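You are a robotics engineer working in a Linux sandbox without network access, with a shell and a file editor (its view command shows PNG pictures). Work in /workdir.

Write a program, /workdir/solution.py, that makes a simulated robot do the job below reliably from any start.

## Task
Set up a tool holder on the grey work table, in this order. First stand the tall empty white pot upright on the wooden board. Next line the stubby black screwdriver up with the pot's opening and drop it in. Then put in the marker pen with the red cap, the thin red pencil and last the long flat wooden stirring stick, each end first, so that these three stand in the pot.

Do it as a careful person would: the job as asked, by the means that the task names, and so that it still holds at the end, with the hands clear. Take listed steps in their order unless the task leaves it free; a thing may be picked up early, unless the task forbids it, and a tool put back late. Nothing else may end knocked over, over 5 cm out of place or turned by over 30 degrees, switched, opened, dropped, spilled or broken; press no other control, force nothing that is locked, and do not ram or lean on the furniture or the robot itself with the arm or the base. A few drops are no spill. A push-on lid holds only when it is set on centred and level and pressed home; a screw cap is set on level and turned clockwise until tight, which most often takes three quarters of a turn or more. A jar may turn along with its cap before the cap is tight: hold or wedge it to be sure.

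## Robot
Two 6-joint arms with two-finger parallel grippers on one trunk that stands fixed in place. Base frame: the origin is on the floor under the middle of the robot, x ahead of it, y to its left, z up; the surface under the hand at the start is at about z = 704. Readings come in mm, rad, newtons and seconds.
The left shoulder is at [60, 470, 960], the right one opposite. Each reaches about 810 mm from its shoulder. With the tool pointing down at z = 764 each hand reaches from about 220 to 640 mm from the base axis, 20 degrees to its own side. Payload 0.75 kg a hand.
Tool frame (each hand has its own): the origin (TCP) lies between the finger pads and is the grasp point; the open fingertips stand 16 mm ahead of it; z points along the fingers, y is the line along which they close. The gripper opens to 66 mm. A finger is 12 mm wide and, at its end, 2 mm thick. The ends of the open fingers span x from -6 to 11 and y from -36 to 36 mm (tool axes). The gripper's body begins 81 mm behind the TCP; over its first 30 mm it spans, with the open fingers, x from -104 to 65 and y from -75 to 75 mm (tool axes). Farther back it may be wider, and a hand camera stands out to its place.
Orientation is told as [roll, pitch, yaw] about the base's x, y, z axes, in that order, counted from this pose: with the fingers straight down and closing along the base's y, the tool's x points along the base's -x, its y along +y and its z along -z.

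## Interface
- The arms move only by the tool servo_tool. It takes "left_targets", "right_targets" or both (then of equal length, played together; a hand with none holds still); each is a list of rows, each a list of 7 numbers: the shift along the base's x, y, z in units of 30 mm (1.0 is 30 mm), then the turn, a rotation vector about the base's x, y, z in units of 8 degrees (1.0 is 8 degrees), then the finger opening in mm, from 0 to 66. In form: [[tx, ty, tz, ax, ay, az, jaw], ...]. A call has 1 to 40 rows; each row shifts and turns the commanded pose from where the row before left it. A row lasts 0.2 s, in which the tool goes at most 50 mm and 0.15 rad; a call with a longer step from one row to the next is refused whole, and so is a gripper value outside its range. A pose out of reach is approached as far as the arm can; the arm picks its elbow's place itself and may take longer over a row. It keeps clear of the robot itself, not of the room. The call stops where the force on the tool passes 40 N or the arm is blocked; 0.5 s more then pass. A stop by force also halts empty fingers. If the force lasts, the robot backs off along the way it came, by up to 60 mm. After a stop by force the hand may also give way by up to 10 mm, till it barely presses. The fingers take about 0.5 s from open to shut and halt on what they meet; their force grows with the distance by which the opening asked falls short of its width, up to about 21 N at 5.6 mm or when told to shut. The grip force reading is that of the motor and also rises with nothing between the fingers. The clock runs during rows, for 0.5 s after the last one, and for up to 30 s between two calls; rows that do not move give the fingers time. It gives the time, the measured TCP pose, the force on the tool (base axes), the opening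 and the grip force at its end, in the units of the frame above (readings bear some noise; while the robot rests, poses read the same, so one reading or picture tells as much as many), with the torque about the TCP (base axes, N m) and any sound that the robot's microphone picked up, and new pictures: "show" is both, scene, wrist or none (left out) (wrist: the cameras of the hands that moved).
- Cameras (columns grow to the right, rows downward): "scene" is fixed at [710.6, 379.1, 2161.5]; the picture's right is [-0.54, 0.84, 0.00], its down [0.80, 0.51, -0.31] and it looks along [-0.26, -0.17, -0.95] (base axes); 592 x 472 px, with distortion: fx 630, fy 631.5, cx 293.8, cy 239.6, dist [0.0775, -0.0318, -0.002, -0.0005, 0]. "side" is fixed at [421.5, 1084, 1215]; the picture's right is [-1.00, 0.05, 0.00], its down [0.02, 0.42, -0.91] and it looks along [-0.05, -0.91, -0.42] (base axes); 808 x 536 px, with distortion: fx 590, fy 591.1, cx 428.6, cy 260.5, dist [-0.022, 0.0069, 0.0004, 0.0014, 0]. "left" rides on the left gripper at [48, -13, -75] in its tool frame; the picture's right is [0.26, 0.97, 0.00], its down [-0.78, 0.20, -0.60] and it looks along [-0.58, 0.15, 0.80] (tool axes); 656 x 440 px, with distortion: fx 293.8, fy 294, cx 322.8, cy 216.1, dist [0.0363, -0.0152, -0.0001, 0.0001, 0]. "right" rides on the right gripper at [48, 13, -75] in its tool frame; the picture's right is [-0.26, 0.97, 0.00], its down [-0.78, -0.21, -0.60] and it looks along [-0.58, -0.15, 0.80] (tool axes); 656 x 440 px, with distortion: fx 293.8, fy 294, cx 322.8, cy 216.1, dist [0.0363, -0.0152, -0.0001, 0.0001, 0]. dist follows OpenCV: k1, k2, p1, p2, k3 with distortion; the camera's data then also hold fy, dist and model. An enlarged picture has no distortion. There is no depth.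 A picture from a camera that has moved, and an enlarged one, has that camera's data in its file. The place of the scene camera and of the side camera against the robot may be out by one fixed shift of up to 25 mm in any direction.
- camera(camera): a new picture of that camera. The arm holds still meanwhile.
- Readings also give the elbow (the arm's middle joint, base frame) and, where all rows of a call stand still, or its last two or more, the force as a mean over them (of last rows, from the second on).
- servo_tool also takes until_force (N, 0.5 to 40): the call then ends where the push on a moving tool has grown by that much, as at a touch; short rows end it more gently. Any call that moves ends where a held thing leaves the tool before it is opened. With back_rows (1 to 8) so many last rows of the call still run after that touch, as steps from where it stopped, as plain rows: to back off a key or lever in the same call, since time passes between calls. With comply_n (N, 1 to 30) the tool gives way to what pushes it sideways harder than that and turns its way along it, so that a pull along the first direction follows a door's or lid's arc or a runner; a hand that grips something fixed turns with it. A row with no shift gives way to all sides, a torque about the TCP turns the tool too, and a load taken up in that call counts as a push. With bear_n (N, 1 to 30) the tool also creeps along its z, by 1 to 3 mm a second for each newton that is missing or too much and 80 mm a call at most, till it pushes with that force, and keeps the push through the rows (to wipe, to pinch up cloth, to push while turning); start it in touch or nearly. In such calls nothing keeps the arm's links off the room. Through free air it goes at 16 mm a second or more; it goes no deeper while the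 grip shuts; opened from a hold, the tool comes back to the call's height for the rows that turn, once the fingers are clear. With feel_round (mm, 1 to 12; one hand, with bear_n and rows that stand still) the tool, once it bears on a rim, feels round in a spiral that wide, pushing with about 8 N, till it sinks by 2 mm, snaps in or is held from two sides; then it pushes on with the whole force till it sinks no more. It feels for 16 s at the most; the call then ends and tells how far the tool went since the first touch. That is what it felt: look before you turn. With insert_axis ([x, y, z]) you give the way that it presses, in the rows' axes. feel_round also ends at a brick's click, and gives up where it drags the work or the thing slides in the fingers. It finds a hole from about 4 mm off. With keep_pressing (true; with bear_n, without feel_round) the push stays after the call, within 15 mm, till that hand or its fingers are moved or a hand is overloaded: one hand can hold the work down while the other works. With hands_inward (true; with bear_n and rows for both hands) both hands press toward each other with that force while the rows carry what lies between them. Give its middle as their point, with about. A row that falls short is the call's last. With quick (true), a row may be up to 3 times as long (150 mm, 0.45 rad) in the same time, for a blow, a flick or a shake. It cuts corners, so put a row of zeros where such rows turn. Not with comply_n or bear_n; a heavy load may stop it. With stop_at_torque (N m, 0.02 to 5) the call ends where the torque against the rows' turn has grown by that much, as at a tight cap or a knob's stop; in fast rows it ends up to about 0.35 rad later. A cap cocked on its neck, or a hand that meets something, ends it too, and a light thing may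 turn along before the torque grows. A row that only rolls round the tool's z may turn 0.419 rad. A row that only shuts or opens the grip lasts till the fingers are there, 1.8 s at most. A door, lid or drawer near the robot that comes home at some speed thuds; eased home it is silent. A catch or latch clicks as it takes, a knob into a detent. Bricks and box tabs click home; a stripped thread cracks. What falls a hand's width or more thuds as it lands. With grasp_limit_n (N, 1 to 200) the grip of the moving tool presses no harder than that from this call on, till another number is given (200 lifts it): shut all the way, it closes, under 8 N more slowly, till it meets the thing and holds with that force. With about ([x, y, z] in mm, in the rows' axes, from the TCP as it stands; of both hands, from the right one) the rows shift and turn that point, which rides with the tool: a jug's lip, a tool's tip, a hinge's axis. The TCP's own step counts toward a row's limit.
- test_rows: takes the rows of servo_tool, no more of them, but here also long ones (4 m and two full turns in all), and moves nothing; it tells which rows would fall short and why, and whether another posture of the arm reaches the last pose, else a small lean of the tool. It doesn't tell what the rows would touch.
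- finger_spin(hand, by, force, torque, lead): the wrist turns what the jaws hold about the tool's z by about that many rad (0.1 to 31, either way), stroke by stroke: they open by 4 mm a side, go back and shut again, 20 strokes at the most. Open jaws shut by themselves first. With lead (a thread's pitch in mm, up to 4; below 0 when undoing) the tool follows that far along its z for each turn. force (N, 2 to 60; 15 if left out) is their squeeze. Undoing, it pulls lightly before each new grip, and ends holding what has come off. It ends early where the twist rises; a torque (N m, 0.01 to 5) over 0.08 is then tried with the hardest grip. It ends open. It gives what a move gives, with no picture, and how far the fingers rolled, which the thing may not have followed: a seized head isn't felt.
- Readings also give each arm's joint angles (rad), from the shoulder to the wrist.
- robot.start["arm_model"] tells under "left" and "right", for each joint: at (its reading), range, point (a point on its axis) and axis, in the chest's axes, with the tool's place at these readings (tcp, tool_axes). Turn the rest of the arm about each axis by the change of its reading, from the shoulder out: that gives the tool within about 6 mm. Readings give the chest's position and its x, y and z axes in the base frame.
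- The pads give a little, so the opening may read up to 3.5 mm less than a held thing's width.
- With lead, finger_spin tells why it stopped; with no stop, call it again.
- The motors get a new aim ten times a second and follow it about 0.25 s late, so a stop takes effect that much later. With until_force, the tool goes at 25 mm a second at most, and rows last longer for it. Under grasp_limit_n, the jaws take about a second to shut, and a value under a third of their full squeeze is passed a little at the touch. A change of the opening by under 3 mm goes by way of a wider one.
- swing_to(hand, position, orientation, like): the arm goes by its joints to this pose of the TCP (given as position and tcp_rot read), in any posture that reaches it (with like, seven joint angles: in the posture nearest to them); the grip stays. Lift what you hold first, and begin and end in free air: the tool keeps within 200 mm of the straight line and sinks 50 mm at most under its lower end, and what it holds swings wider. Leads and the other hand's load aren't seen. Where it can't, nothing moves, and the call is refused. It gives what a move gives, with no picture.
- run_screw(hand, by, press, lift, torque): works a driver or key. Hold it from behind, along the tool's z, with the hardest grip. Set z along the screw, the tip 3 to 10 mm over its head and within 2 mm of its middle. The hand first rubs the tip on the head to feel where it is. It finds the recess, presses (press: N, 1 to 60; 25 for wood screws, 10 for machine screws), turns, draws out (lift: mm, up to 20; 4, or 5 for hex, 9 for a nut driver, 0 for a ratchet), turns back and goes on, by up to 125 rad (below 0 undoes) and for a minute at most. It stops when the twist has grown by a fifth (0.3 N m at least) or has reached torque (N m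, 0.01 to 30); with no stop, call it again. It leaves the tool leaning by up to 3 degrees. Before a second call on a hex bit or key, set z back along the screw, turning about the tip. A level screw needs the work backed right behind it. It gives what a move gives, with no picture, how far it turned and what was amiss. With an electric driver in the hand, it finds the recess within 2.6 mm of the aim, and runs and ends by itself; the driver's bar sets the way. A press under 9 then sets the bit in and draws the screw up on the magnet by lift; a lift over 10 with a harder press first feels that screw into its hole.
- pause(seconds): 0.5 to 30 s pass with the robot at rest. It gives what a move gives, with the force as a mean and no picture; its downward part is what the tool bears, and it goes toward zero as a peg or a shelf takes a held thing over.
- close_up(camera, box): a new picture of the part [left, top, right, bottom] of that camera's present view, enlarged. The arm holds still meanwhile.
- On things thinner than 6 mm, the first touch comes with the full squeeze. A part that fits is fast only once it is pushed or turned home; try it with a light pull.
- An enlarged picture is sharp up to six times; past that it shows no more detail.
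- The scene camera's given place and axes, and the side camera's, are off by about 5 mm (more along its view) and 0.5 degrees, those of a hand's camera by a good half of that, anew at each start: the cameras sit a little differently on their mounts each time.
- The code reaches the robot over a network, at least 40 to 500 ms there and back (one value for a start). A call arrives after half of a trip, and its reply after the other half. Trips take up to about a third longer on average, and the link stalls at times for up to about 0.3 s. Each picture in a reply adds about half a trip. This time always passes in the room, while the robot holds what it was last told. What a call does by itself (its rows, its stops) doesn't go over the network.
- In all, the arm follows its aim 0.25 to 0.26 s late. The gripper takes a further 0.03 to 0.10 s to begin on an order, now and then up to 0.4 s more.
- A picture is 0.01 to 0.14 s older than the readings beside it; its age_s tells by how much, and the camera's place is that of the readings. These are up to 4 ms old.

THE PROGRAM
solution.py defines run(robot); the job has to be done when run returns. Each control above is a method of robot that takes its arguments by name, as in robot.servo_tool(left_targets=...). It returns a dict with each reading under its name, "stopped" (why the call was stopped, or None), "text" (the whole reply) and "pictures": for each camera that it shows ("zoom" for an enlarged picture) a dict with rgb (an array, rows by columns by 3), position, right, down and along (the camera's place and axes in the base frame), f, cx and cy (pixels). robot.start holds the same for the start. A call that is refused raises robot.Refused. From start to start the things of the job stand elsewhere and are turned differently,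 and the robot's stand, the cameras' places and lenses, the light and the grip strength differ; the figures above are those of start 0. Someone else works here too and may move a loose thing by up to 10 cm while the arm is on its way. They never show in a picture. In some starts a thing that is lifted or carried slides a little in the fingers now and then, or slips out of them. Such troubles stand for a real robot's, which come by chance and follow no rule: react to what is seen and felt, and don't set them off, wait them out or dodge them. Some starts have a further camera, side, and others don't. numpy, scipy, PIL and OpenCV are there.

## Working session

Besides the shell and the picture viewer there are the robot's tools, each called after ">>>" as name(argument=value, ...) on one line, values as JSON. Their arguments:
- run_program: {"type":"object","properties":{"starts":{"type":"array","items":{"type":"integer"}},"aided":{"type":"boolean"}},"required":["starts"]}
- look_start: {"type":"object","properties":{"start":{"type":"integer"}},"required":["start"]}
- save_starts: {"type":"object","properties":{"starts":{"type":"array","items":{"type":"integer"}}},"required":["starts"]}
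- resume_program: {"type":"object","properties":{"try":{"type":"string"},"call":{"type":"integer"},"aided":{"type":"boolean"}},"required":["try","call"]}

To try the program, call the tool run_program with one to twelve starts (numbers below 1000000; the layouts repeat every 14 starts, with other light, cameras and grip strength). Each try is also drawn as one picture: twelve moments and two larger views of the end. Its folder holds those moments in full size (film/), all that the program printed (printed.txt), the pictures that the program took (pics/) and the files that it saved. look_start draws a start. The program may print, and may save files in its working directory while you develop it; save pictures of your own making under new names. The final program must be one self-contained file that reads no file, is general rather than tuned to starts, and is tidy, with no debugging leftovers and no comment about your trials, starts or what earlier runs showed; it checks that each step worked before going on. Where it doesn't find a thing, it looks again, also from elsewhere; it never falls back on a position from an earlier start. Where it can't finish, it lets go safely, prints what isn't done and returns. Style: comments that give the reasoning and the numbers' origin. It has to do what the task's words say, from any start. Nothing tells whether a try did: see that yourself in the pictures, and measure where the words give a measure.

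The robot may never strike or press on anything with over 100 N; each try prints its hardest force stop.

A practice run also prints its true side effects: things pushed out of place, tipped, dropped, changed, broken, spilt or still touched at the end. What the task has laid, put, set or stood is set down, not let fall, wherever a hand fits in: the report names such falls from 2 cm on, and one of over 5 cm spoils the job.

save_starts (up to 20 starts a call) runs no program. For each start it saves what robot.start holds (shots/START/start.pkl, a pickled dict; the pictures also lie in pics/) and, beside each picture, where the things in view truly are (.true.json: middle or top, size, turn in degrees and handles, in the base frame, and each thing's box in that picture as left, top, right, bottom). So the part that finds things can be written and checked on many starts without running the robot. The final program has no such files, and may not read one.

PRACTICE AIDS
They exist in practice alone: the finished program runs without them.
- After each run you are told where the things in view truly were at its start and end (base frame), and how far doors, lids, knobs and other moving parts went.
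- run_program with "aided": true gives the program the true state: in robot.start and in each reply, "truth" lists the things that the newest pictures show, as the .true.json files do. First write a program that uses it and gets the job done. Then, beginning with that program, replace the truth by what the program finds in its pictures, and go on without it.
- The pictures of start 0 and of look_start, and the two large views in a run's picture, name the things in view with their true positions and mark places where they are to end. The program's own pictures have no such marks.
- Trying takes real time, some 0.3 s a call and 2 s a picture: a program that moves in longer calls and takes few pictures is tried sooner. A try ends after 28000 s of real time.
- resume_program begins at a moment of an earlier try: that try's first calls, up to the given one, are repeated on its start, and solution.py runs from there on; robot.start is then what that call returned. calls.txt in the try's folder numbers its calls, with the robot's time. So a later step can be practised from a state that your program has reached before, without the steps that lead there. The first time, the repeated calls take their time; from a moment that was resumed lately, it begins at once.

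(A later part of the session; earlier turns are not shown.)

View /tmp/m.png

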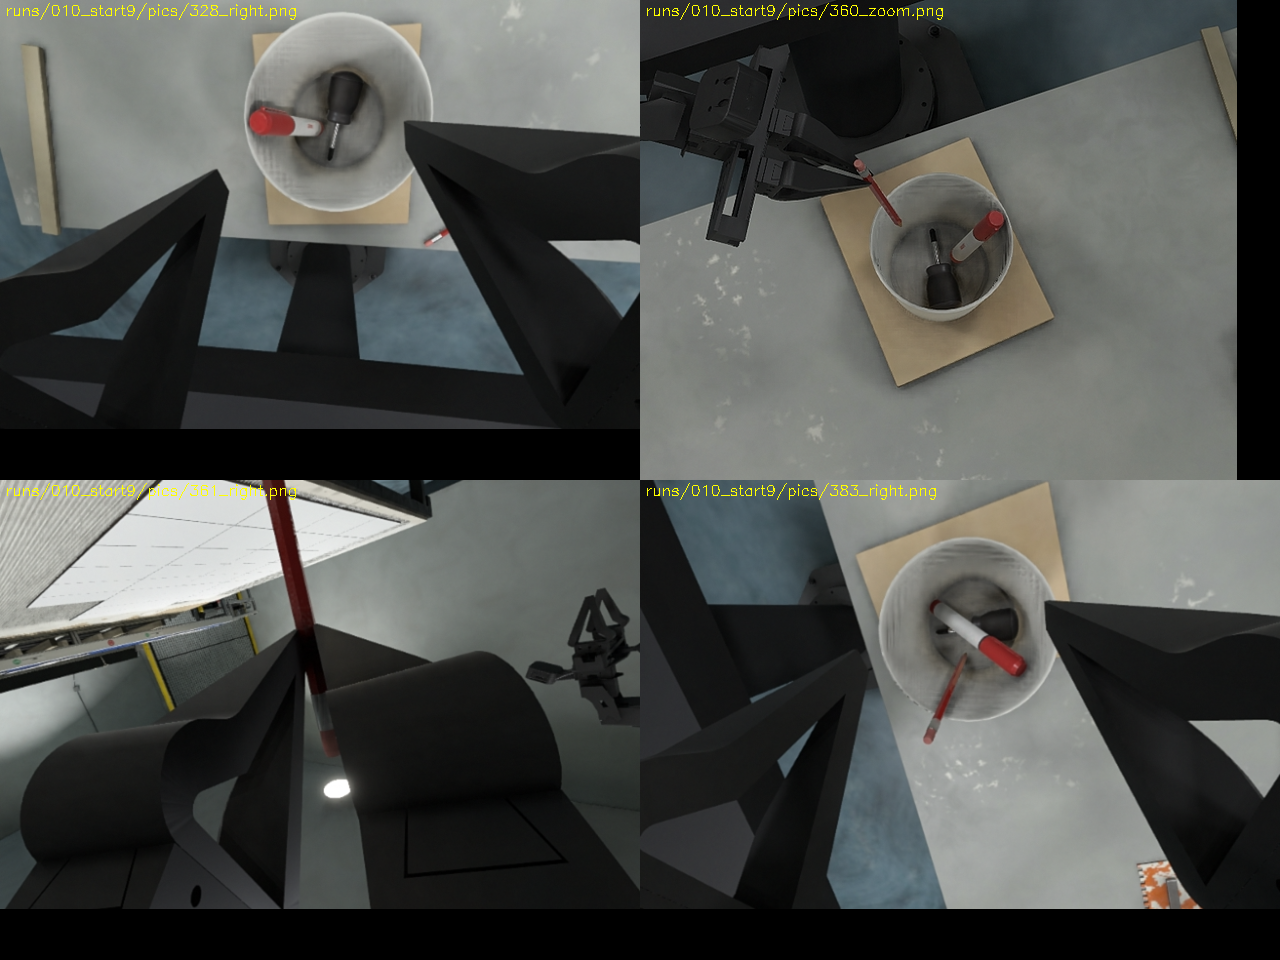

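```bash
cd /workdir; ls; wc -l src/*.py dev/*; cat src/1_base.py src/2_arm.py
```

```text
bak
dev
pics
runs
shots
solution.py
src
start0
  230 src/1_base.py
  210 src/2_arm.py
  246 src/3_vision.py
  348 src/4_plan.py
  407 src/5_job.py
    1 dev/build.sh
   12 dev/col.py
   33 dev/common.py
    5 dev/ed.py
   31 dev/exp1.py
   27 dev/exp2.py
   24 dev/exp3.py
   19 dev/exp4.py
   37 dev/explib.py
   21 dev/fitm.py
   61 dev/harness.py
   30 dev/kin.py
   10 dev/lib.py
   36 dev/meas.py
   16 dev/mont.py
    2 dev/n.sh
   43 dev/pnp.py
   10 dev/summ.py
   32 dev/tplan.py
 1891 total
"""Set up a tool holder: pot on the board, then screwdriver, marker, pencil and stick into it.

Both arms first calibrate their joints and cameras on the board. Every step then runs as
survey, plan, look closely, act, check, and is repeated from the survey if a check fails.

A long thing is pinched near one end with the fingers slanted towards the other end, so that
the fingers still point downward when it hangs upright. Its foot can then be set on the pot's
floor and its top leant on the wall before it is let go.

Units are mm and rad. Poses are 4x4 matrices in the base frame; most functions take stacks.
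"""
from contextlib import suppress
from copy import copy
from dataclasses import dataclass
from functools import partial
from itertools import product

import cv2
import numpy as np
from scipy.ndimage import map_coordinates
from scipy.optimize import least_squares
from scipy.spatial.transform import Rotation

DEG = np.pi / 180
UP = np.array([0.0, 0.0, 1.0])

# The table's height is the task's; the other sizes were measured in enlarged pictures.
TABLE = 704.0
BOARD = np.array([220.0, 180.0, 12.0])
POT_HEIGHT, POT_FLOOR = 130.0, 4.0
POT_RIM_RADIUS, POT_FLOOR_RADIUS, POT_WALL = 66.7, 52.5, 2.5    # radii to the wall's middle
PLATFORM_FRONT, PLATFORM_TOP = 175.0, 833.0                     # the plate the arms stand on
WORK_AREA = np.array([[210.0, -760.0], [760.0, 760.0]])         # from that plate to full reach
MAP_CELL = 5.0


class Setback(Exception):
    """A step did not go as planned; it is tried again from a fresh survey."""


# ---------------------------------------------------------------------------------- geometry

def unit(v):
    return v / np.maximum(np.linalg.norm(v, axis=-1, keepdims=True), 1e-9)


def turn(rotvec):
    rotvec = np.asarray(rotvec, float)
    return Rotation.from_rotvec(rotvec.reshape(-1, 3)).as_matrix().reshape(rotvec.shape + (3,))


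def about_y(angle):
    return turn(np.multiply.outer(angle, [0.0, 1.0, 0.0]))


def about_z(angle):
    return turn(np.multiply.outer(angle, UP))


def heading(azimuth, tilt=np.pi / 2):
    """Unit vector at this azimuth, tilted from straight up (level by default)."""
    parts = np.sin(tilt) * np.cos(azimuth), np.sin(tilt) * np.sin(azimuth), np.cos(tilt)
    return np.stack(np.broadcast_arrays(*parts), -1)


def pose(rotation=np.eye(3), position=np.zeros(3)):
    out = np.zeros(np.broadcast_shapes(rotation.shape[:-2], np.shape(position)[:-1]) + (4, 4))
    out[..., :3, :3], out[..., :3, 3], out[..., 3, 3] = rotation, position, 1.0
    return out


def shifted(poses, shift):
    return pose(position=shift) @ poses


def transform(poses, points):
    return points @ np.swapaxes(poses[..., :3, :3], -1, -2) + poses[..., None, :3, 3]


def rotvec_between(first, second):
    change = second[..., :3, :3] @ np.swapaxes(first[..., :3, :3], -1, -2)
    return Rotation.from_matrix(change).as_rotvec()


def grid(*values):
    """All combinations of the values, one per row."""
    return np.stack(np.meshgrid(*values, indexing="ij"), -1).reshape(-1, len(values)).astype(float)


def circle(count):
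    return np.arange(count) * 2 * np.pi / count


def ramp(value, low, high):
    return np.clip((value - low) / (high - low), 0.0, 1.0)


def shortfall(value, wanted):
    return np.maximum(wanted - value, 0.0)


def tightness(gap, least, ample):
    """Cost of a gap: 0 if it is ample, 1 at the least that will do, inf below that."""
    return np.where(gap >= least, ramp(gap, ample, least) ** 2, np.inf)


def within(centre, radius):
    return lambda points: np.linalg.norm(points[..., :2] - centre[:2], axis=-1) < radius


def outline(half_length, half_width, count):
    """Points round a rectangle, `count` to a side."""
    t = np.linspace(-1, 1, count)
    return np.vstack([grid(t, [-1, 1]), grid([-1, 1], t)]) * [half_length, half_width]


# ------------------------------------------------------------------------------------ things

@dataclass(eq=False)
class Shape:
    """How a thing looks and how it is handled. Its own x axis runs along its length."""
    name: str
    length: float
    width: float
    height: float
    key: tuple              # (colour, x): a spot that has this colour, to start a search from
    marks: list             # (colour, weight, points x y): present if weight > 0, else absent
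    profile: tuple = ()     # (from x, to x, radius): the round sections that stand in for it
    grip: float = 0.0       # how far behind its middle the fingertips go
    grip_height: float = 0.0    # and how far above the table they stay
    slants: tuple = ()      # fingers' angles from the vertical in degrees, the best first

    def spheres(self, spacing=6.0):
        """Centres (own frame) and radii of spheres that cover the thing."""
        rows = [(x, 0, 0, r) for a, b, r in self.profile
                for x in np.linspace(a, b, int((b - a) / spacing) + 2)]
        return np.array(rows)[:, :3], np.array(rows)[:, 3]


BOARD_SHAPE = Shape(
    "board", *BOARD, key=("wood", 0),
    marks=[("wood", 1.0, np.vstack([outline(103, 83, 8), outline(50, 40, 2)])),
           ("wood", -1.0, outline(118, 98, 8))])

# Handle from x = -47 to 6, bright shaft to 32, black tip to 47. Held where the handle is fattest.
SCREWDRIVER = Shape(
    "screwdriver", 95, 36, 33, key=("dark", -22),
    marks=[("dark", 0.85, np.vstack([grid(np.linspace(-40, -18, 4), [-13, 0, 13]),
                                     grid([-44, -9, 2], [-8, 0, 8])])),
           ("dark", 0.15, grid([36, 40, 44], [0])),
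           ("dark", -0.9, np.vstack([grid([-42, -30, -18], [-23, 23]), grid([-53], [-10, 0, 10]),
                                     grid([-4], [-19, 19]), grid([12, 26, 40], [-9, 9])]))],
    profile=((-32, -24, 17), (-18, -6, 14), (6, 44, 3)), grip=22, grip_height=5,
    slants=(35, 25, 44, 14, 0))

# Red plug up to x = -60, white barrel to 18, then the red cap. It is hardly longer than the pot
# is deep, so it needs the grip nearest to its end and the most slant.
MARKER = Shape(
    "marker", 135, 20, 18, key=("red", 44),
    marks=[("red", 0.65, grid(np.linspace(23, 65, 7), [-6, 0, 6])),
           ("red", 0.35, grid([-65.5, -62.5], [-5, 0, 5])),
           ("red", -0.6, grid(np.linspace(-56, 15, 8), [-6, 6])),
           ("red", -0.6, np.vstack([grid([-64, 25, 44, 63], [-14, 14]),
                                    grid([-72, 72], [-5, 0, 5])]))],
    profile=((-59, 59, 9),), grip=51, slants=(38, 31, 45, 24, 16, 5))

# Eraser up to x = -77, bright ferrule to -64, red barrel to 71, then the wooden point.
PENCIL = Shape(
    "pencil", 172, 8, 8, key=("red", 3),
    marks=[("red", 0.9, grid(np.linspace(-61, 68, 16), [-2.2, 2.2])),
           ("red", 0.1, grid([-85, -82, -79], [0])),
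           ("red", -0.3, grid([-91, -73, -70, -67, 74, 78, 84, 90], [0])),
           ("red", -1.0, grid(np.linspace(-61, 68, 10), [-9, 9]))],
    profile=((-82, 82, 4),), grip=54, slants=(30, 22, 38, 45, 13, 4))

# Held well in from its end: that keeps its weight's lever short and the hand above the pencil.
STICK = Shape(
    "stick", 240, 22, 8, key=("pale", 0),
    marks=[("pale", 0.8, grid(np.linspace(-105, 105, 12), [-6, 0, 6])),
           ("pale", 0.2, grid([-117, -113, 113, 117], [-6, 0, 6])),
           ("pale", -1.0, grid(np.linspace(-110, 110, 10), [-16, 16])),
           ("pale", -0.3, grid([-128, -124, 124, 128], [-6, 0, 6]))],
    profile=((-112, 112, 9),), grip=65, slants=(22, 30, 13, 38, 4))

TOOLS = (SCREWDRIVER, MARKER, PENCIL, STICK)        # in the order that the task gives


def along(middle, direction):
    """Pose of a long thing: x along it, y level."""
    side = unit(np.cross(UP, direction) + [0, 1e-6, 0])
    return pose(np.stack([direction, side, np.cross(direction, side)], -1), middle)


def inside_board(board, points):
    """How far within the board's edge the points lie, seen from above."""
    local = (points[..., :2] - board[:2, 3]) @ board[:2, :2]
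    return np.min(BOARD[:2] / 2 - np.abs(local), axis=-1)


def support_height(board, points):
    if board is None:
        return np.full(points.shape[:-1], TABLE)
    return TABLE + BOARD[2] * (inside_board(board, points) > 0)


def wall_radius(height):
    """Radius of the pot's wall at this height over its foot."""
    return np.interp(height, [POT_FLOOR, POT_HEIGHT], [POT_FLOOR_RADIUS, POT_RIM_RADIUS])


def lean_angle(shape, foot, azimuth):
    """Tilt at which a thing with its foot there (from the pot's axis) meets the wall or rim."""
    radius = shape.height / 2 if shape is not SCREWDRIVER else shape.width / 2
    low, high = np.zeros(len(foot)), np.full(len(foot), 75 * DEG)
    for _ in range(10):
        tilt = (low + high) / 2
        reach = np.minimum(shape.length - radius / 2, (POT_HEIGHT - POT_FLOOR) / np.cos(tilt))
        top = reach[:, None] * heading(azimuth, tilt)
        room = wall_radius(POT_FLOOR + top[:, 2]) - POT_WALL / 2 - radius
        touches = np.linalg.norm(foot + top[:, :2], axis=1) > room
        low, high = np.where(touches, low, tilt), np.where(touches, tilt, high)
    return low


def standing(shape, pot, foot, azimuth, tilt, end):
    """Pose of a thing that stands on its +x (end = 1) or -x (end = -1) end in the pot."""
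    axis = heading(azimuth, tilt)
    lift = POT_FLOOR + np.sin(tilt) * (shape.height / 2 if shape is not SCREWDRIVER else 2.0)
    return along(pot + np.c_[foot, lift] + axis * shape.length / 2, -end * axis)


# -------------------------------------------------------------------------------------- arms

FINGERTIP = np.array([-6.0, 0.0, 16.0])     # the corner that is lowest when the fingers slant
OPEN = 66.0


def block(near, far):
    """Corners of a block between two rectangles, each given as (z, x from, x to, y from, y to)."""
    return np.array([[x, y, z] for z, x0, x1, y0, y1 in (near, far)
                     for x in (x0, x1) for y in (y0, y1)], float)


def surface_points(corners, spacing):
    """Points on the faces of a block, about `spacing` apart."""
    corners = corners.reshape(2, 2, 2, 3)
    counts = [int(np.linalg.norm(np.diff(corners, axis=k), axis=-1).max() / spacing) + 2
              for k in range(3)]
    t = grid(*[np.linspace(0, 1, n) for n in counts])
    t = t[((t == 0) | (t == 1)).any(axis=1)]
    w = np.stack([1 - t, t], -1)
    return np.einsum("ni,nj,nk,ijkd->nd", w[:, 0], w[:, 1], w[:, 2], corners)


def finger_blocks(jaw):
    """The wedge-shaped fingers in the tool frame, as enlarged side pictures show them."""
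    blocks = []
    for side in (-1, 1):
        stations = [(z, -half, half, side * (jaw / 2), side * (jaw / 2 + thick))
                    for z, half, thick in ((16, 6, 2), (-18, 19, 19), (-52, 31, 25), (-81, 22, 25))]
        blocks += [block(a, b) for a, b in zip(stations, stations[1:])]
    return blocks


class Arm:
    """Kinematics and motion of one arm. Joint vectors hold true angles: reading plus offset."""

    def __init__(self, robot, side):
        self.robot, self.side, self.reading, self.jaw = robot, side, robot.start, OPEN
        model = robot.start["arm_model"][side]
        joints = np.array(model["point"]) + robot.start["chest position"]
        self.shoulder, upper, fore = joints[1], joints[3] - joints[1], joints[5] - joints[3]
        hand = np.subtract(model["tcp"], model["point"][5])
        self.lengths = np.linalg.norm([upper, fore, hand], axis=1)
        self.sign = model["axis"][0][2]             # the roll joints of the two arms are mirrored
        outward = np.cross(model["axis"][1], UP)
        self.crank = np.arctan2(upper @ outward, upper[2]) - model["at"][1]

        # The margin covers the offsets and the sag. With a nearly straight elbow (third joint)
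        # the arm cannot follow tool rows and its force reading runs wild.
        self.limits = np.delete(model["range"], 2, axis=0) + [0.15, -0.15]
        self.limits[2, 0] = 0.68

        self.offsets, self.camera_error = np.zeros(6), np.eye(4)
        read_tool = self.tool_pose(self.joints)
        self.camera_mount = np.linalg.inv(read_tool) @ camera_pose(robot.start["pictures"][side])
        y = self.camera_mount[1, 3]
        self.body = [block((-81, -33, 33, -75, 75), (-111, -33, 33, -75, 75)),      # finger rail
                     block((-89, -90, -60, -24, 24), (-140, -104, -30, -24, 24)),   # bracket
                     block((-67, 46, 58, y - 10, y + 10), (-92, 33, 74, y - 10, y + 10)),  # camera
                     block((-111, -32, 32, -32, 32), (-225, -40, 40, -40, 40))]     # wrist

    @property
    def joints(self):
        return np.delete(self.reading[self.side + "_joint angles"], 2) + self.offsets

    @property
    def tool(self):
        return self.tool_pose(self.joints)

    @property
    def opening(self):
        return self.reading[self.side + "_gripper_width"]

    @property
    def holding(self):
        return self.jaw == 0 and self.opening > 1.0

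    def skeleton(self, q):
        """Elbow, wrist and tool pose."""
        plane = about_z(self.sign * q[..., 0])
        elbow = self.shoulder + self.lengths[0] * (plane @ about_y(q[..., 1] + self.crank))[..., 2]
        fore = plane @ about_y(q[..., 1] + q[..., 2])
        wrist = elbow + self.lengths[1] * fore[..., 2]
        axes = (fore @ about_z(self.sign * q[..., 3]) @ about_y(q[..., 4])
                @ about_z(self.sign * q[..., 5]))
        return elbow, wrist, pose(axes, wrist + self.lengths[2] * axes[..., 2])

    def tool_pose(self, q):
        return self.skeleton(q)[2]

    def solve(self, tool, like=None):
        """Joints for a tool pose, elbow up; a pose too far off comes out with a straight elbow.

        The wrist has two ways to any pose. The one with the forearm rolled least is taken, or
        the one that a straight move from the pose `like` would end in.
        """
        upper, fore, hand = self.lengths
        w = tool[..., :3, 3] - hand * tool[..., :3, 2] - self.shoulder
        span = np.clip(np.linalg.norm(w, axis=-1), 50, upper + fore - 0.1)
        azimuth = np.arctan2(w[..., 1], w[..., 0])
        lift = (np.arctan2(np.hypot(w[..., 0], w[..., 1]), w[..., 2])
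                - np.arccos((upper**2 + span**2 - fore**2) / (2 * upper * span)))
        bend = np.arccos((span**2 - upper**2 - fore**2) / (2 * upper * fore))
        m = np.swapaxes(about_z(azimuth) @ about_y(lift + bend), -1, -2) @ tool[..., :3, :3]
        roll = 0.0 if like is None else self.sign * self.solve(like)[..., 3]
        way = np.where(m[..., 0, 2] * np.cos(roll) + m[..., 1, 2] * np.sin(roll) < 0, -1, 1)
        return np.stack([self.sign * azimuth, lift - self.crank, bend + self.crank,
                         self.sign * np.arctan2(way * m[..., 1, 2], way * m[..., 0, 2]),
                         way * np.arccos(np.clip(m[..., 2, 2], -1, 1)),
                         self.sign * np.arctan2(way * m[..., 2, 1], -way * m[..., 2, 0])], -1)

    def strain(self, tools):
        """Cost of passing through these poses (first axis): 0 if easy, inf if out of reach.

        Near a straight wrist its two rolls swing widely for small moves, so that costs too.
        """
        q = self.solve(tools, tools[0])
        margin = np.minimum(q - self.limits[:, 0], self.limits[:, 1] - q).min(axis=(0, -1))
        straight = ramp(np.abs(q[..., 4]).min(axis=0), 0.3, 0.0)
        smooth = np.ptp(q, axis=0).max(axis=-1) < 1.5
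        return np.where(smooth, tightness(margin, 0, 0.2) + 2 * straight**2, np.inf)

    def hand_points(self, jaw, spacing):
        return np.vstack([surface_points(b, spacing) for b in finger_blocks(jaw) + self.body[:3]]
                         + [surface_points(self.body[3], 2 * spacing)])

    def solids(self):
        """Convex parts of the whole arm as it stands, to blank it out in pictures."""
        elbow, wrist, tool = self.skeleton(self.joints)
        cube = 50 * grid([-1, 1], [-1, 1], [-1, 1])
        return ([transform(tool, b) for b in finger_blocks(self.opening) + self.body]
                + [np.vstack([a + cube, elbow + cube]) for a in (self.shoulder, wrist)])

    def fingers(self):
        """The parts that show in the hand's own camera: the front two thirds of each finger."""
        return [transform(self.tool, b) for b in finger_blocks(self.opening) if b[:, 2].min() > -60]

    def true_camera(self, read_camera, read_joints):
        correction = (self.tool_pose(read_joints + self.offsets)
                      @ np.linalg.inv(self.tool_pose(read_joints)))
        return correction @ read_camera @ self.camera_error

    def swing(self, goal):
        """Go straight through joint space, in legs so short that the robot needs no detour."""
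        change = np.abs(goal - self.joints)
        count = int(max(change[:3].max() / 0.5, change[3:5].max(), change[5] / 1.6)) + 1
        for q in np.linspace(self.joints, goal, count + 1)[1:]:
            read = self.tool_pose(q - self.offsets)
            angles = Rotation.from_matrix(read[:3, :3] @ about_y(np.pi)).as_euler("xyz")
            try:
                self.reading = self.robot.swing_to(
                    hand=self.side, position=read[:3, 3].tolist(), orientation=angles.tolist(),
                    like=np.insert(q - self.offsets, 2, 0.0).tolist())
            except self.robot.Refused:
                # The robot swings only in free air; a leg that rests the wrist can go as a line.
                if np.abs(q - self.joints)[3:].max() > 0.2:
                    raise
                self.line(self.tool_pose(q))
            if self.reading["stopped"]:
                raise Setback(self.reading["stopped"])

    def line(self, goal, step=12.0, **options):
        """Move straight to a pose, `step` mm a row; returns why it stopped early, or None.

        Only the difference from the measured pose is sent. Whatever lead the command has over
        the soft joints is thus kept, and need not be known.
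        """
        shift, spin = goal[:3, 3] - self.tool[:3, 3], rotvec_between(self.tool, goal)
        count = min(int(max(np.linalg.norm(shift), 300 * np.linalg.norm(spin)) / step) + 1, 40)
        row = np.r_[shift / 30 / count, spin / (8 * DEG) / count, self.jaw].tolist()
        self.reading = self.robot.servo_tool(**{self.side + "_targets": [row] * count}, **options)
        return self.reading["stopped"]

    def settle(self, goal, tolerance=2.5, step=12.0):
        """Move straight to a pose, then make up for what joint friction has held back."""
        for _ in range(3):
            stopped = self.line(goal, step)
            if stopped:
                raise Setback(stopped)
            miss = np.linalg.norm(goal[:3, 3] - self.tool[:3, 3])
            if max(miss, 120 * np.linalg.norm(rotvec_between(self.tool, goal))) < tolerance:
                break

    def lower(self, goal, beyond=0.0):
        """Sink to a pose, or up to `beyond` past it, unless stopped; returns the height left.

        Friction swings the force reading by 20 N, so a touch is told from the tool's lag instead:
        the joints give about 1 mm per newton. Until the tool has moved freely, up to 22 mm of
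        lag may only be the friction being taken up.
        """
        lag, limit = 0.0, 28.0
        while lag < limit and (left := self.tool[2, 3] - goal[2, 3]) + beyond > 1.5:
            step = min(left + beyond, limit - lag + 3, 10.0)
            stopped = self.line(shifted(goal, (left - step) * UP), 5.0)
            if stopped:
                raise Setback(stopped)
            missed = self.tool[2, 3] - goal[2, 3] - (left - step)
            lag, limit = (0.0, 7.0) if missed < 0.35 * step else (lag + missed, limit)
        if lag >= limit and self.holding:   # ease off, or the arm springs down when it lets go
            self.line(shifted(self.tool, 6 * UP))
        return self.tool[2, 3] - goal[2, 3]

    def set_jaw(self, jaw, rows=1):
        """Open or shut at rest, gradually if over several rows."""
        widths = np.r_[np.linspace(min(self.opening, OPEN), jaw, rows + 1)[1:], jaw].clip(0, OPEN)
        self.jaw = jaw
        self.reading = self.robot.servo_tool(
            **{self.side + "_targets": [[0.0] * 6 + [float(w)] for w in widths]})
```

```bash
cd /workdir; cat src/3_vision.py
```

```text
# ------------------------------------------------------------------------------------ vision

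def camera_pose(picture):
    axes = np.stack([picture["right"], picture["down"], picture["along"]], -1)
    return pose(Rotation.from_matrix(axes).as_matrix(), np.asarray(picture["position"], float))


def in_work_area(points):
    return np.all((points[..., :2] > WORK_AREA[0]) & (points[..., :2] < WORK_AREA[1]), axis=-1)


class View:
    """An undistorted picture with its camera pose and maps of the colours that matter."""

    def __init__(self, picture, camera, solids=(), board=None):
        self.camera = camera
        self.focal = np.array([picture["f"], picture.get("fy", picture["f"])])
        self.centre = np.array([picture["cx"], picture["cy"]])
        image = np.asarray(picture["rgb"], np.float32)
        self.size = np.array(image.shape[1::-1])
        if picture.get("dist") is not None:
            matrix = np.diag([*self.focal, 1.0])
            matrix[:2, 2] = self.centre
            image = cv2.undistort(image, matrix, np.asarray(picture["dist"], float))
        self.seen = np.pad(np.ones(self.size[::-1] - 12, np.uint8), 6)
        self.hide(solids)

        # Differences of log channels, taken against the table, do not depend on exposure or
        # colour cast. In these terms the stick has red 0.055 and yellow 0.12, the board 0.12
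        # and 0.18, red lacquer 0.6 and 0 (0.15 in glare), and the black handle light -0.8.
        r, g, b = np.moveaxis(np.log(cv2.GaussianBlur(image, (0, 0), 0.7) + 8), -1, 0)
        tones = np.stack([(r + g + b) / 3, r - g, g - b], -1)
        self.light, red, yellow = np.moveaxis(tones - self.table_tone(tones, board), -1, 0)
        self.warmth = red + yellow
        is_red = ramp(red - 0.8 * np.maximum(yellow, 0), 0.06, 0.2)
        wood = (ramp(yellow + red / 2, 0.05, 0.11) * ramp(yellow, 0.5, 0.35) * (1 - is_red)
                * ramp(self.light, -0.9, -0.6))
        self.colours = {
            "red": is_red, "wood": wood, "pale": wood * ramp(red, 0.12, 0.09),
            "dark": ramp(self.light, -0.4, -0.65) * ramp(red, -0.09, -0.04) * ramp(red, 0.3, 0.15),
            "table": (np.hypot(red, yellow) < 0.07) * ramp(self.light, -0.6, -0.4)}

    def table_tone(self, tones, board):
        """The commonest tone among the brighter pixels that fall on the bare work area."""
        pixels = grid(np.arange(0, self.size[0], 4), np.arange(0, self.size[1], 4))
        u, v = pixels.astype(int).T
        ground = self.on_plane(pixels, TABLE)
        bare = in_work_area(ground) & (self.seen[v, u] > 0)
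        if board is not None:
            bare &= inside_board(board, ground) < -30
        samples = tones[v, u][bare if bare.sum() > 200 else self.seen[v, u] > 0]
        samples = samples[samples[:, 0] > np.percentile(samples[:, 0], 80) - 0.4]
        trials = samples[::len(samples) // 100 + 1, None, 1:]
        alike = np.linalg.norm(samples[:, 1:] - trials, axis=-1) < 0.035
        return np.median(samples[alike[alike.sum(axis=1).argmax()]], axis=0)

    def hide(self, solids):
        """Mark what lies behind these convex solids as unseen, with 2 mm to spare."""
        spare = 2 * np.vstack([np.eye(3), -np.eye(3)])
        for corners in solids:
            points = (corners[:, None] + spare).reshape(-1, 3)
            points = points[(points - self.camera[:3, 3]) @ self.camera[:3, 2] > 8]
            if len(points) > 2:
                hull = cv2.convexHull(self.project(points).astype(np.int32))
                cv2.fillConvexPoly(self.seen, hull, 0)

    def project(self, points):
        local = (points - self.camera[:3, 3]) @ self.camera[:3, :3]
        return local[..., :2] / np.maximum(local[..., 2:], 1.0) * self.focal + self.centre

    def on_plane(self, pixels, height):
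        rays = np.c_[(pixels - self.centre) / self.focal, np.ones(len(pixels))]
        rays = rays @ self.camera[:3, :3].T
        return self.camera[:3, 3] + rays * (height - self.camera[2, 3]) / rays[:, 2:].clip(max=-1e-3)

    @staticmethod
    def sample(image, pixels, order=1):
        return map_coordinates(image, [pixels[..., 1], pixels[..., 0]], np.float32, order=order)

    def plan_view(self, image, height, area, cell):
        """The image laid on a level plane (rows along x), and where it was seen."""
        axes = [np.arange(low, high, cell) for low, high in area.T]
        pixels = self.project(grid(*axes, [height])).reshape(len(axes[0]), len(axes[1]), 2)
        return self.sample(image, pixels), self.sample(self.seen, pixels, 0)


def agreement(shape, views, poses):
    """How well each pose explains the pictures: 1 at best, 0 if hidden, below 0 if absent."""
    total = np.zeros(len(poses))
    for view in views:
        middle, axis, across = poses[:, :3, 3], poses[:, :3, 0], poses[:, :3, 1]
        if shape is not BOARD_SHAPE:        # a round thing shows its width square to the sight line
            across = unit(np.cross(axis, middle - view.camera[:3, 3]))
        for colour, weight, spots in shape.marks:
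            pixels = view.project(middle[:, None] + spots @ np.stack([axis, across], 1))
            value = view.sample(view.colours[colour], pixels)
            if weight > 0:                  # a miss counts half, since glare can bleach a colour
                value = 1.5 * value - 0.5
            total += weight * (value * view.sample(view.seen, pixels, 0)).mean(axis=1)
    return total / len(views)


def best_fit(shape, views, trials, to_pose):
    """Refine the most promising of the trials (x, y, angle); returns agreement and pose."""
    def rate(parameters):
        return agreement(shape, views, to_pose(parameters))

    if not len(trials):
        return -1.0, None
    scores = np.concatenate([rate(part) for part in np.array_split(trials, len(trials) // 8000 + 1)])
    noise, results = np.random.default_rng(0), []
    for _ in range(4):
        guess = trials[scores.argmax()]
        scores[np.all(np.abs(trials - guess) < [25, 25, 0.5], axis=1)] = -np.inf
        for spread in (1.0, 0.7, 0.5, 0.35, 0.25, 0.15):
            cloud = guess + spread * noise.normal(size=(150, 3)) * [5, 5, 4 * DEG]
            guess = cloud[np.argsort(-rate(cloud))[:15]].mean(axis=0)
        results.append((rate(guess[None])[0], to_pose(guess[None])[0]))
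    return max(results, key=lambda result: result[0])


def lying(shape, board, lift=0.0):
    """Turns (x, y, azimuth) into the pose of the thing lying on the table or the board."""
    def to_pose(p):
        height = support_height(board, p) + lift + shape.height / 2
        return along(np.c_[p[:, :2], height], heading(p[:, 2]))
    return to_pose


def find_lying(shape, views, board, allowed):
    """Best place of a lying thing among the allowed ones, tried from all spots of its colour."""
    colour, key_x = shape.key
    spots = np.vstack([view.on_plane(
        np.argwhere((view.colours[colour] > 0.6) & (view.seen > 0))[:, ::-1], TABLE + shape.height)
        for view in views])
    cell = np.clip(shape.width / 3, 4, 14)
    spots = np.unique(np.round(spots[allowed(spots), :2] / cell), axis=0) * cell
    index, azimuth = grid(np.arange(len(spots)), circle(72)).T
    trials = np.c_[spots[index.astype(int)] - key_x * heading(azimuth)[:, :2], azimuth]
    return best_fit(shape, views, trials, lying(shape, board))


def refind_lying(shape, views, board, place, reach):
    """Best place of a lying thing that is turned much as at `place` and within reach of it."""
    shifts = np.arange(-reach, reach + 1, 6)
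    trials = grid(shifts, shifts, [0]) + [*place[:2, 3], np.arctan2(place[1, 0], place[0, 0])]
    return best_fit(shape, views, trials, lying(shape, board))


def find_in_pot(shape, views, pot):
    """Best place of a thing within the pot: leaning on its wall or, if it fits, lying flat."""
    trials = grid(np.arange(-45, 46, 6), np.arange(-45, 46, 6), circle(48))
    trials = trials[np.hypot(trials[:, 0], trials[:, 1]) < 46]

    def leaning(end):
        return lambda p: standing(shape, pot, p[:, :2], p[:, 2],
                                  lean_angle(shape, p[:, :2], p[:, 2]), end)

    fits = [best_fit(shape, views, trials, leaning(end)) for end in (1, -1)]
    if shape.length < 2 * POT_FLOOR_RADIUS:
        fits = [(score - 0.2, place) for score, place in fits]      # lying is far more likely
        flat = trials[np.hypot(trials[:, 0], trials[:, 1]) < 20] + [*pot[:2], 0]
        fits.append(best_fit(shape, views, flat, lying(shape, None, pot[2] - TABLE + POT_FLOOR)))
    return max(fits, key=lambda fit: fit[0])


def find_pot(view, board, area):
    """The pot's rim is a thin bright ring of known size; returns its strength and the pot's foot.

    The strength is the share of the ring's visible part that stands out by 5 % or more from its
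    surroundings. The pot may stand on the table or on the board, so both heights are tried, and
    three radii allow for an error in the camera's height.
    """
    area, margin = np.round(area), int(POT_RIM_RADIUS) + 8
    steps = np.arange(-margin, margin + 1)
    middles = grid(*[np.arange(low, high) for low, high in area.T])
    found = []
    for height in (TABLE, TABLE + BOARD[2]):
        light, seen = view.plan_view(view.light, height + POT_HEIGHT, area + [[-margin], [margin]], 1)
        seen = cv2.erode(seen, np.ones((7, 7)))
        ridge = np.clip((light - cv2.GaussianBlur(light, (0, 0), 3.5)) / 0.05, -1, 1) * (light > -0.4)
        supported = support_height(board, middles) == height
        for radius in POT_RIM_RADIUS + np.array([-1.5, 0, 1.5]):
            ring = np.exp(-(np.hypot(steps, steps[:, None]) - radius) ** 2)
            total, share = (cv2.filter2D(image, -1, ring / ring.sum())[margin:-margin, margin:-margin]
                            for image in (ridge * seen, seen))
            strength = (total / share.clip(0.5)).ravel() * supported
            found.append((strength.max(), np.r_[middles[strength.argmax()], height]))
    return max(found, key=lambda pot: pot[0])


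def board_edges(view, board, reach):
    """Points of the board's outline (own frame), the pixels where they show, and edge normals."""
    t, found = np.linspace(-0.9, 0.9, 30)[:, None], []
    for normal in np.array([[1, 0, 0], [-1, 0, 0], [0, 1, 0], [0, -1, 0]]):
        points = (normal + t * np.cross(UP, normal)) * BOARD / 2
        outward = board[:3, :3] @ normal
        # Where the camera sees a side face, the outline is that face's lower edge.
        sees_side = outward @ (view.camera[:3, 3] - transform(board, points)[0]) > 0
        points[:, 2] = -BOARD[2] / 2 if sees_side else BOARD[2] / 2
        world = transform(board, points)
        pixels = view.project(world)
        tangent = unit(pixels[-1] - pixels[0])
        across = np.array([-tangent[1], tangent[0]])
        across *= np.sign(across @ (view.project(world[0] + outward) - pixels[0]))
        scan = pixels[:, None] + np.arange(-reach, reach + 0.1, 0.2)[:, None] * across
        drop = (view.sample(view.warmth, scan - 1.5 * across)
                - view.sample(view.warmth, scan + 1.5 * across))
        edge = scan[np.arange(len(scan)), drop.argmax(axis=1)]
        good = ((view.sample(view.seen, scan, 0).min(axis=1) > 0) & (drop.max(axis=1) > 0.06)
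                & (view.sample(view.colours["wood"], edge - 4 * across) > 0.5))
        found.append(np.c_[points, edge, np.tile(across, (len(edge), 1))][good])
    return np.vstack(found)


def edge_misses(view, board, edges):
    pixels = view.project(transform(board, edges[:, :3]))
    return np.sum((pixels - edges[:, 3:5]) * edges[:, 5:], axis=1)


def nudge(six):
    """A small change of pose: three shifts, then a rotation vector."""
    return pose(turn(six[3:]), six[:3])


def trace_board(view, board, spread):
    """Fit the board's outline, starting from a rough pose; returns the pose and the edge points.

    All six freedoms are fitted, since the camera may be off as well. The pose changes about
    the camera, by about `spread` (three mm, three rad) at the most.
    """
    change, edges = np.zeros(6), np.zeros((0, 7))

    def moved(x):
        return view.camera @ nudge(x * spread) @ np.linalg.inv(view.camera) @ board

    for reach in (12, 6, 3):
        edges = board_edges(view, moved(change), reach * np.clip(0.4 * view.focal[0] / np.linalg.norm(
            view.camera[:3, 3] - board[:3, 3]) + 0.5, 0.6, 1.0))
        if len(edges) < 25:
            break
        change = least_squares(lambda x: np.r_[edge_misses(view, moved(x), edges), x], change,
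                               loss="cauchy", f_scale=reach / 4).x
    return moved(change), edges
```

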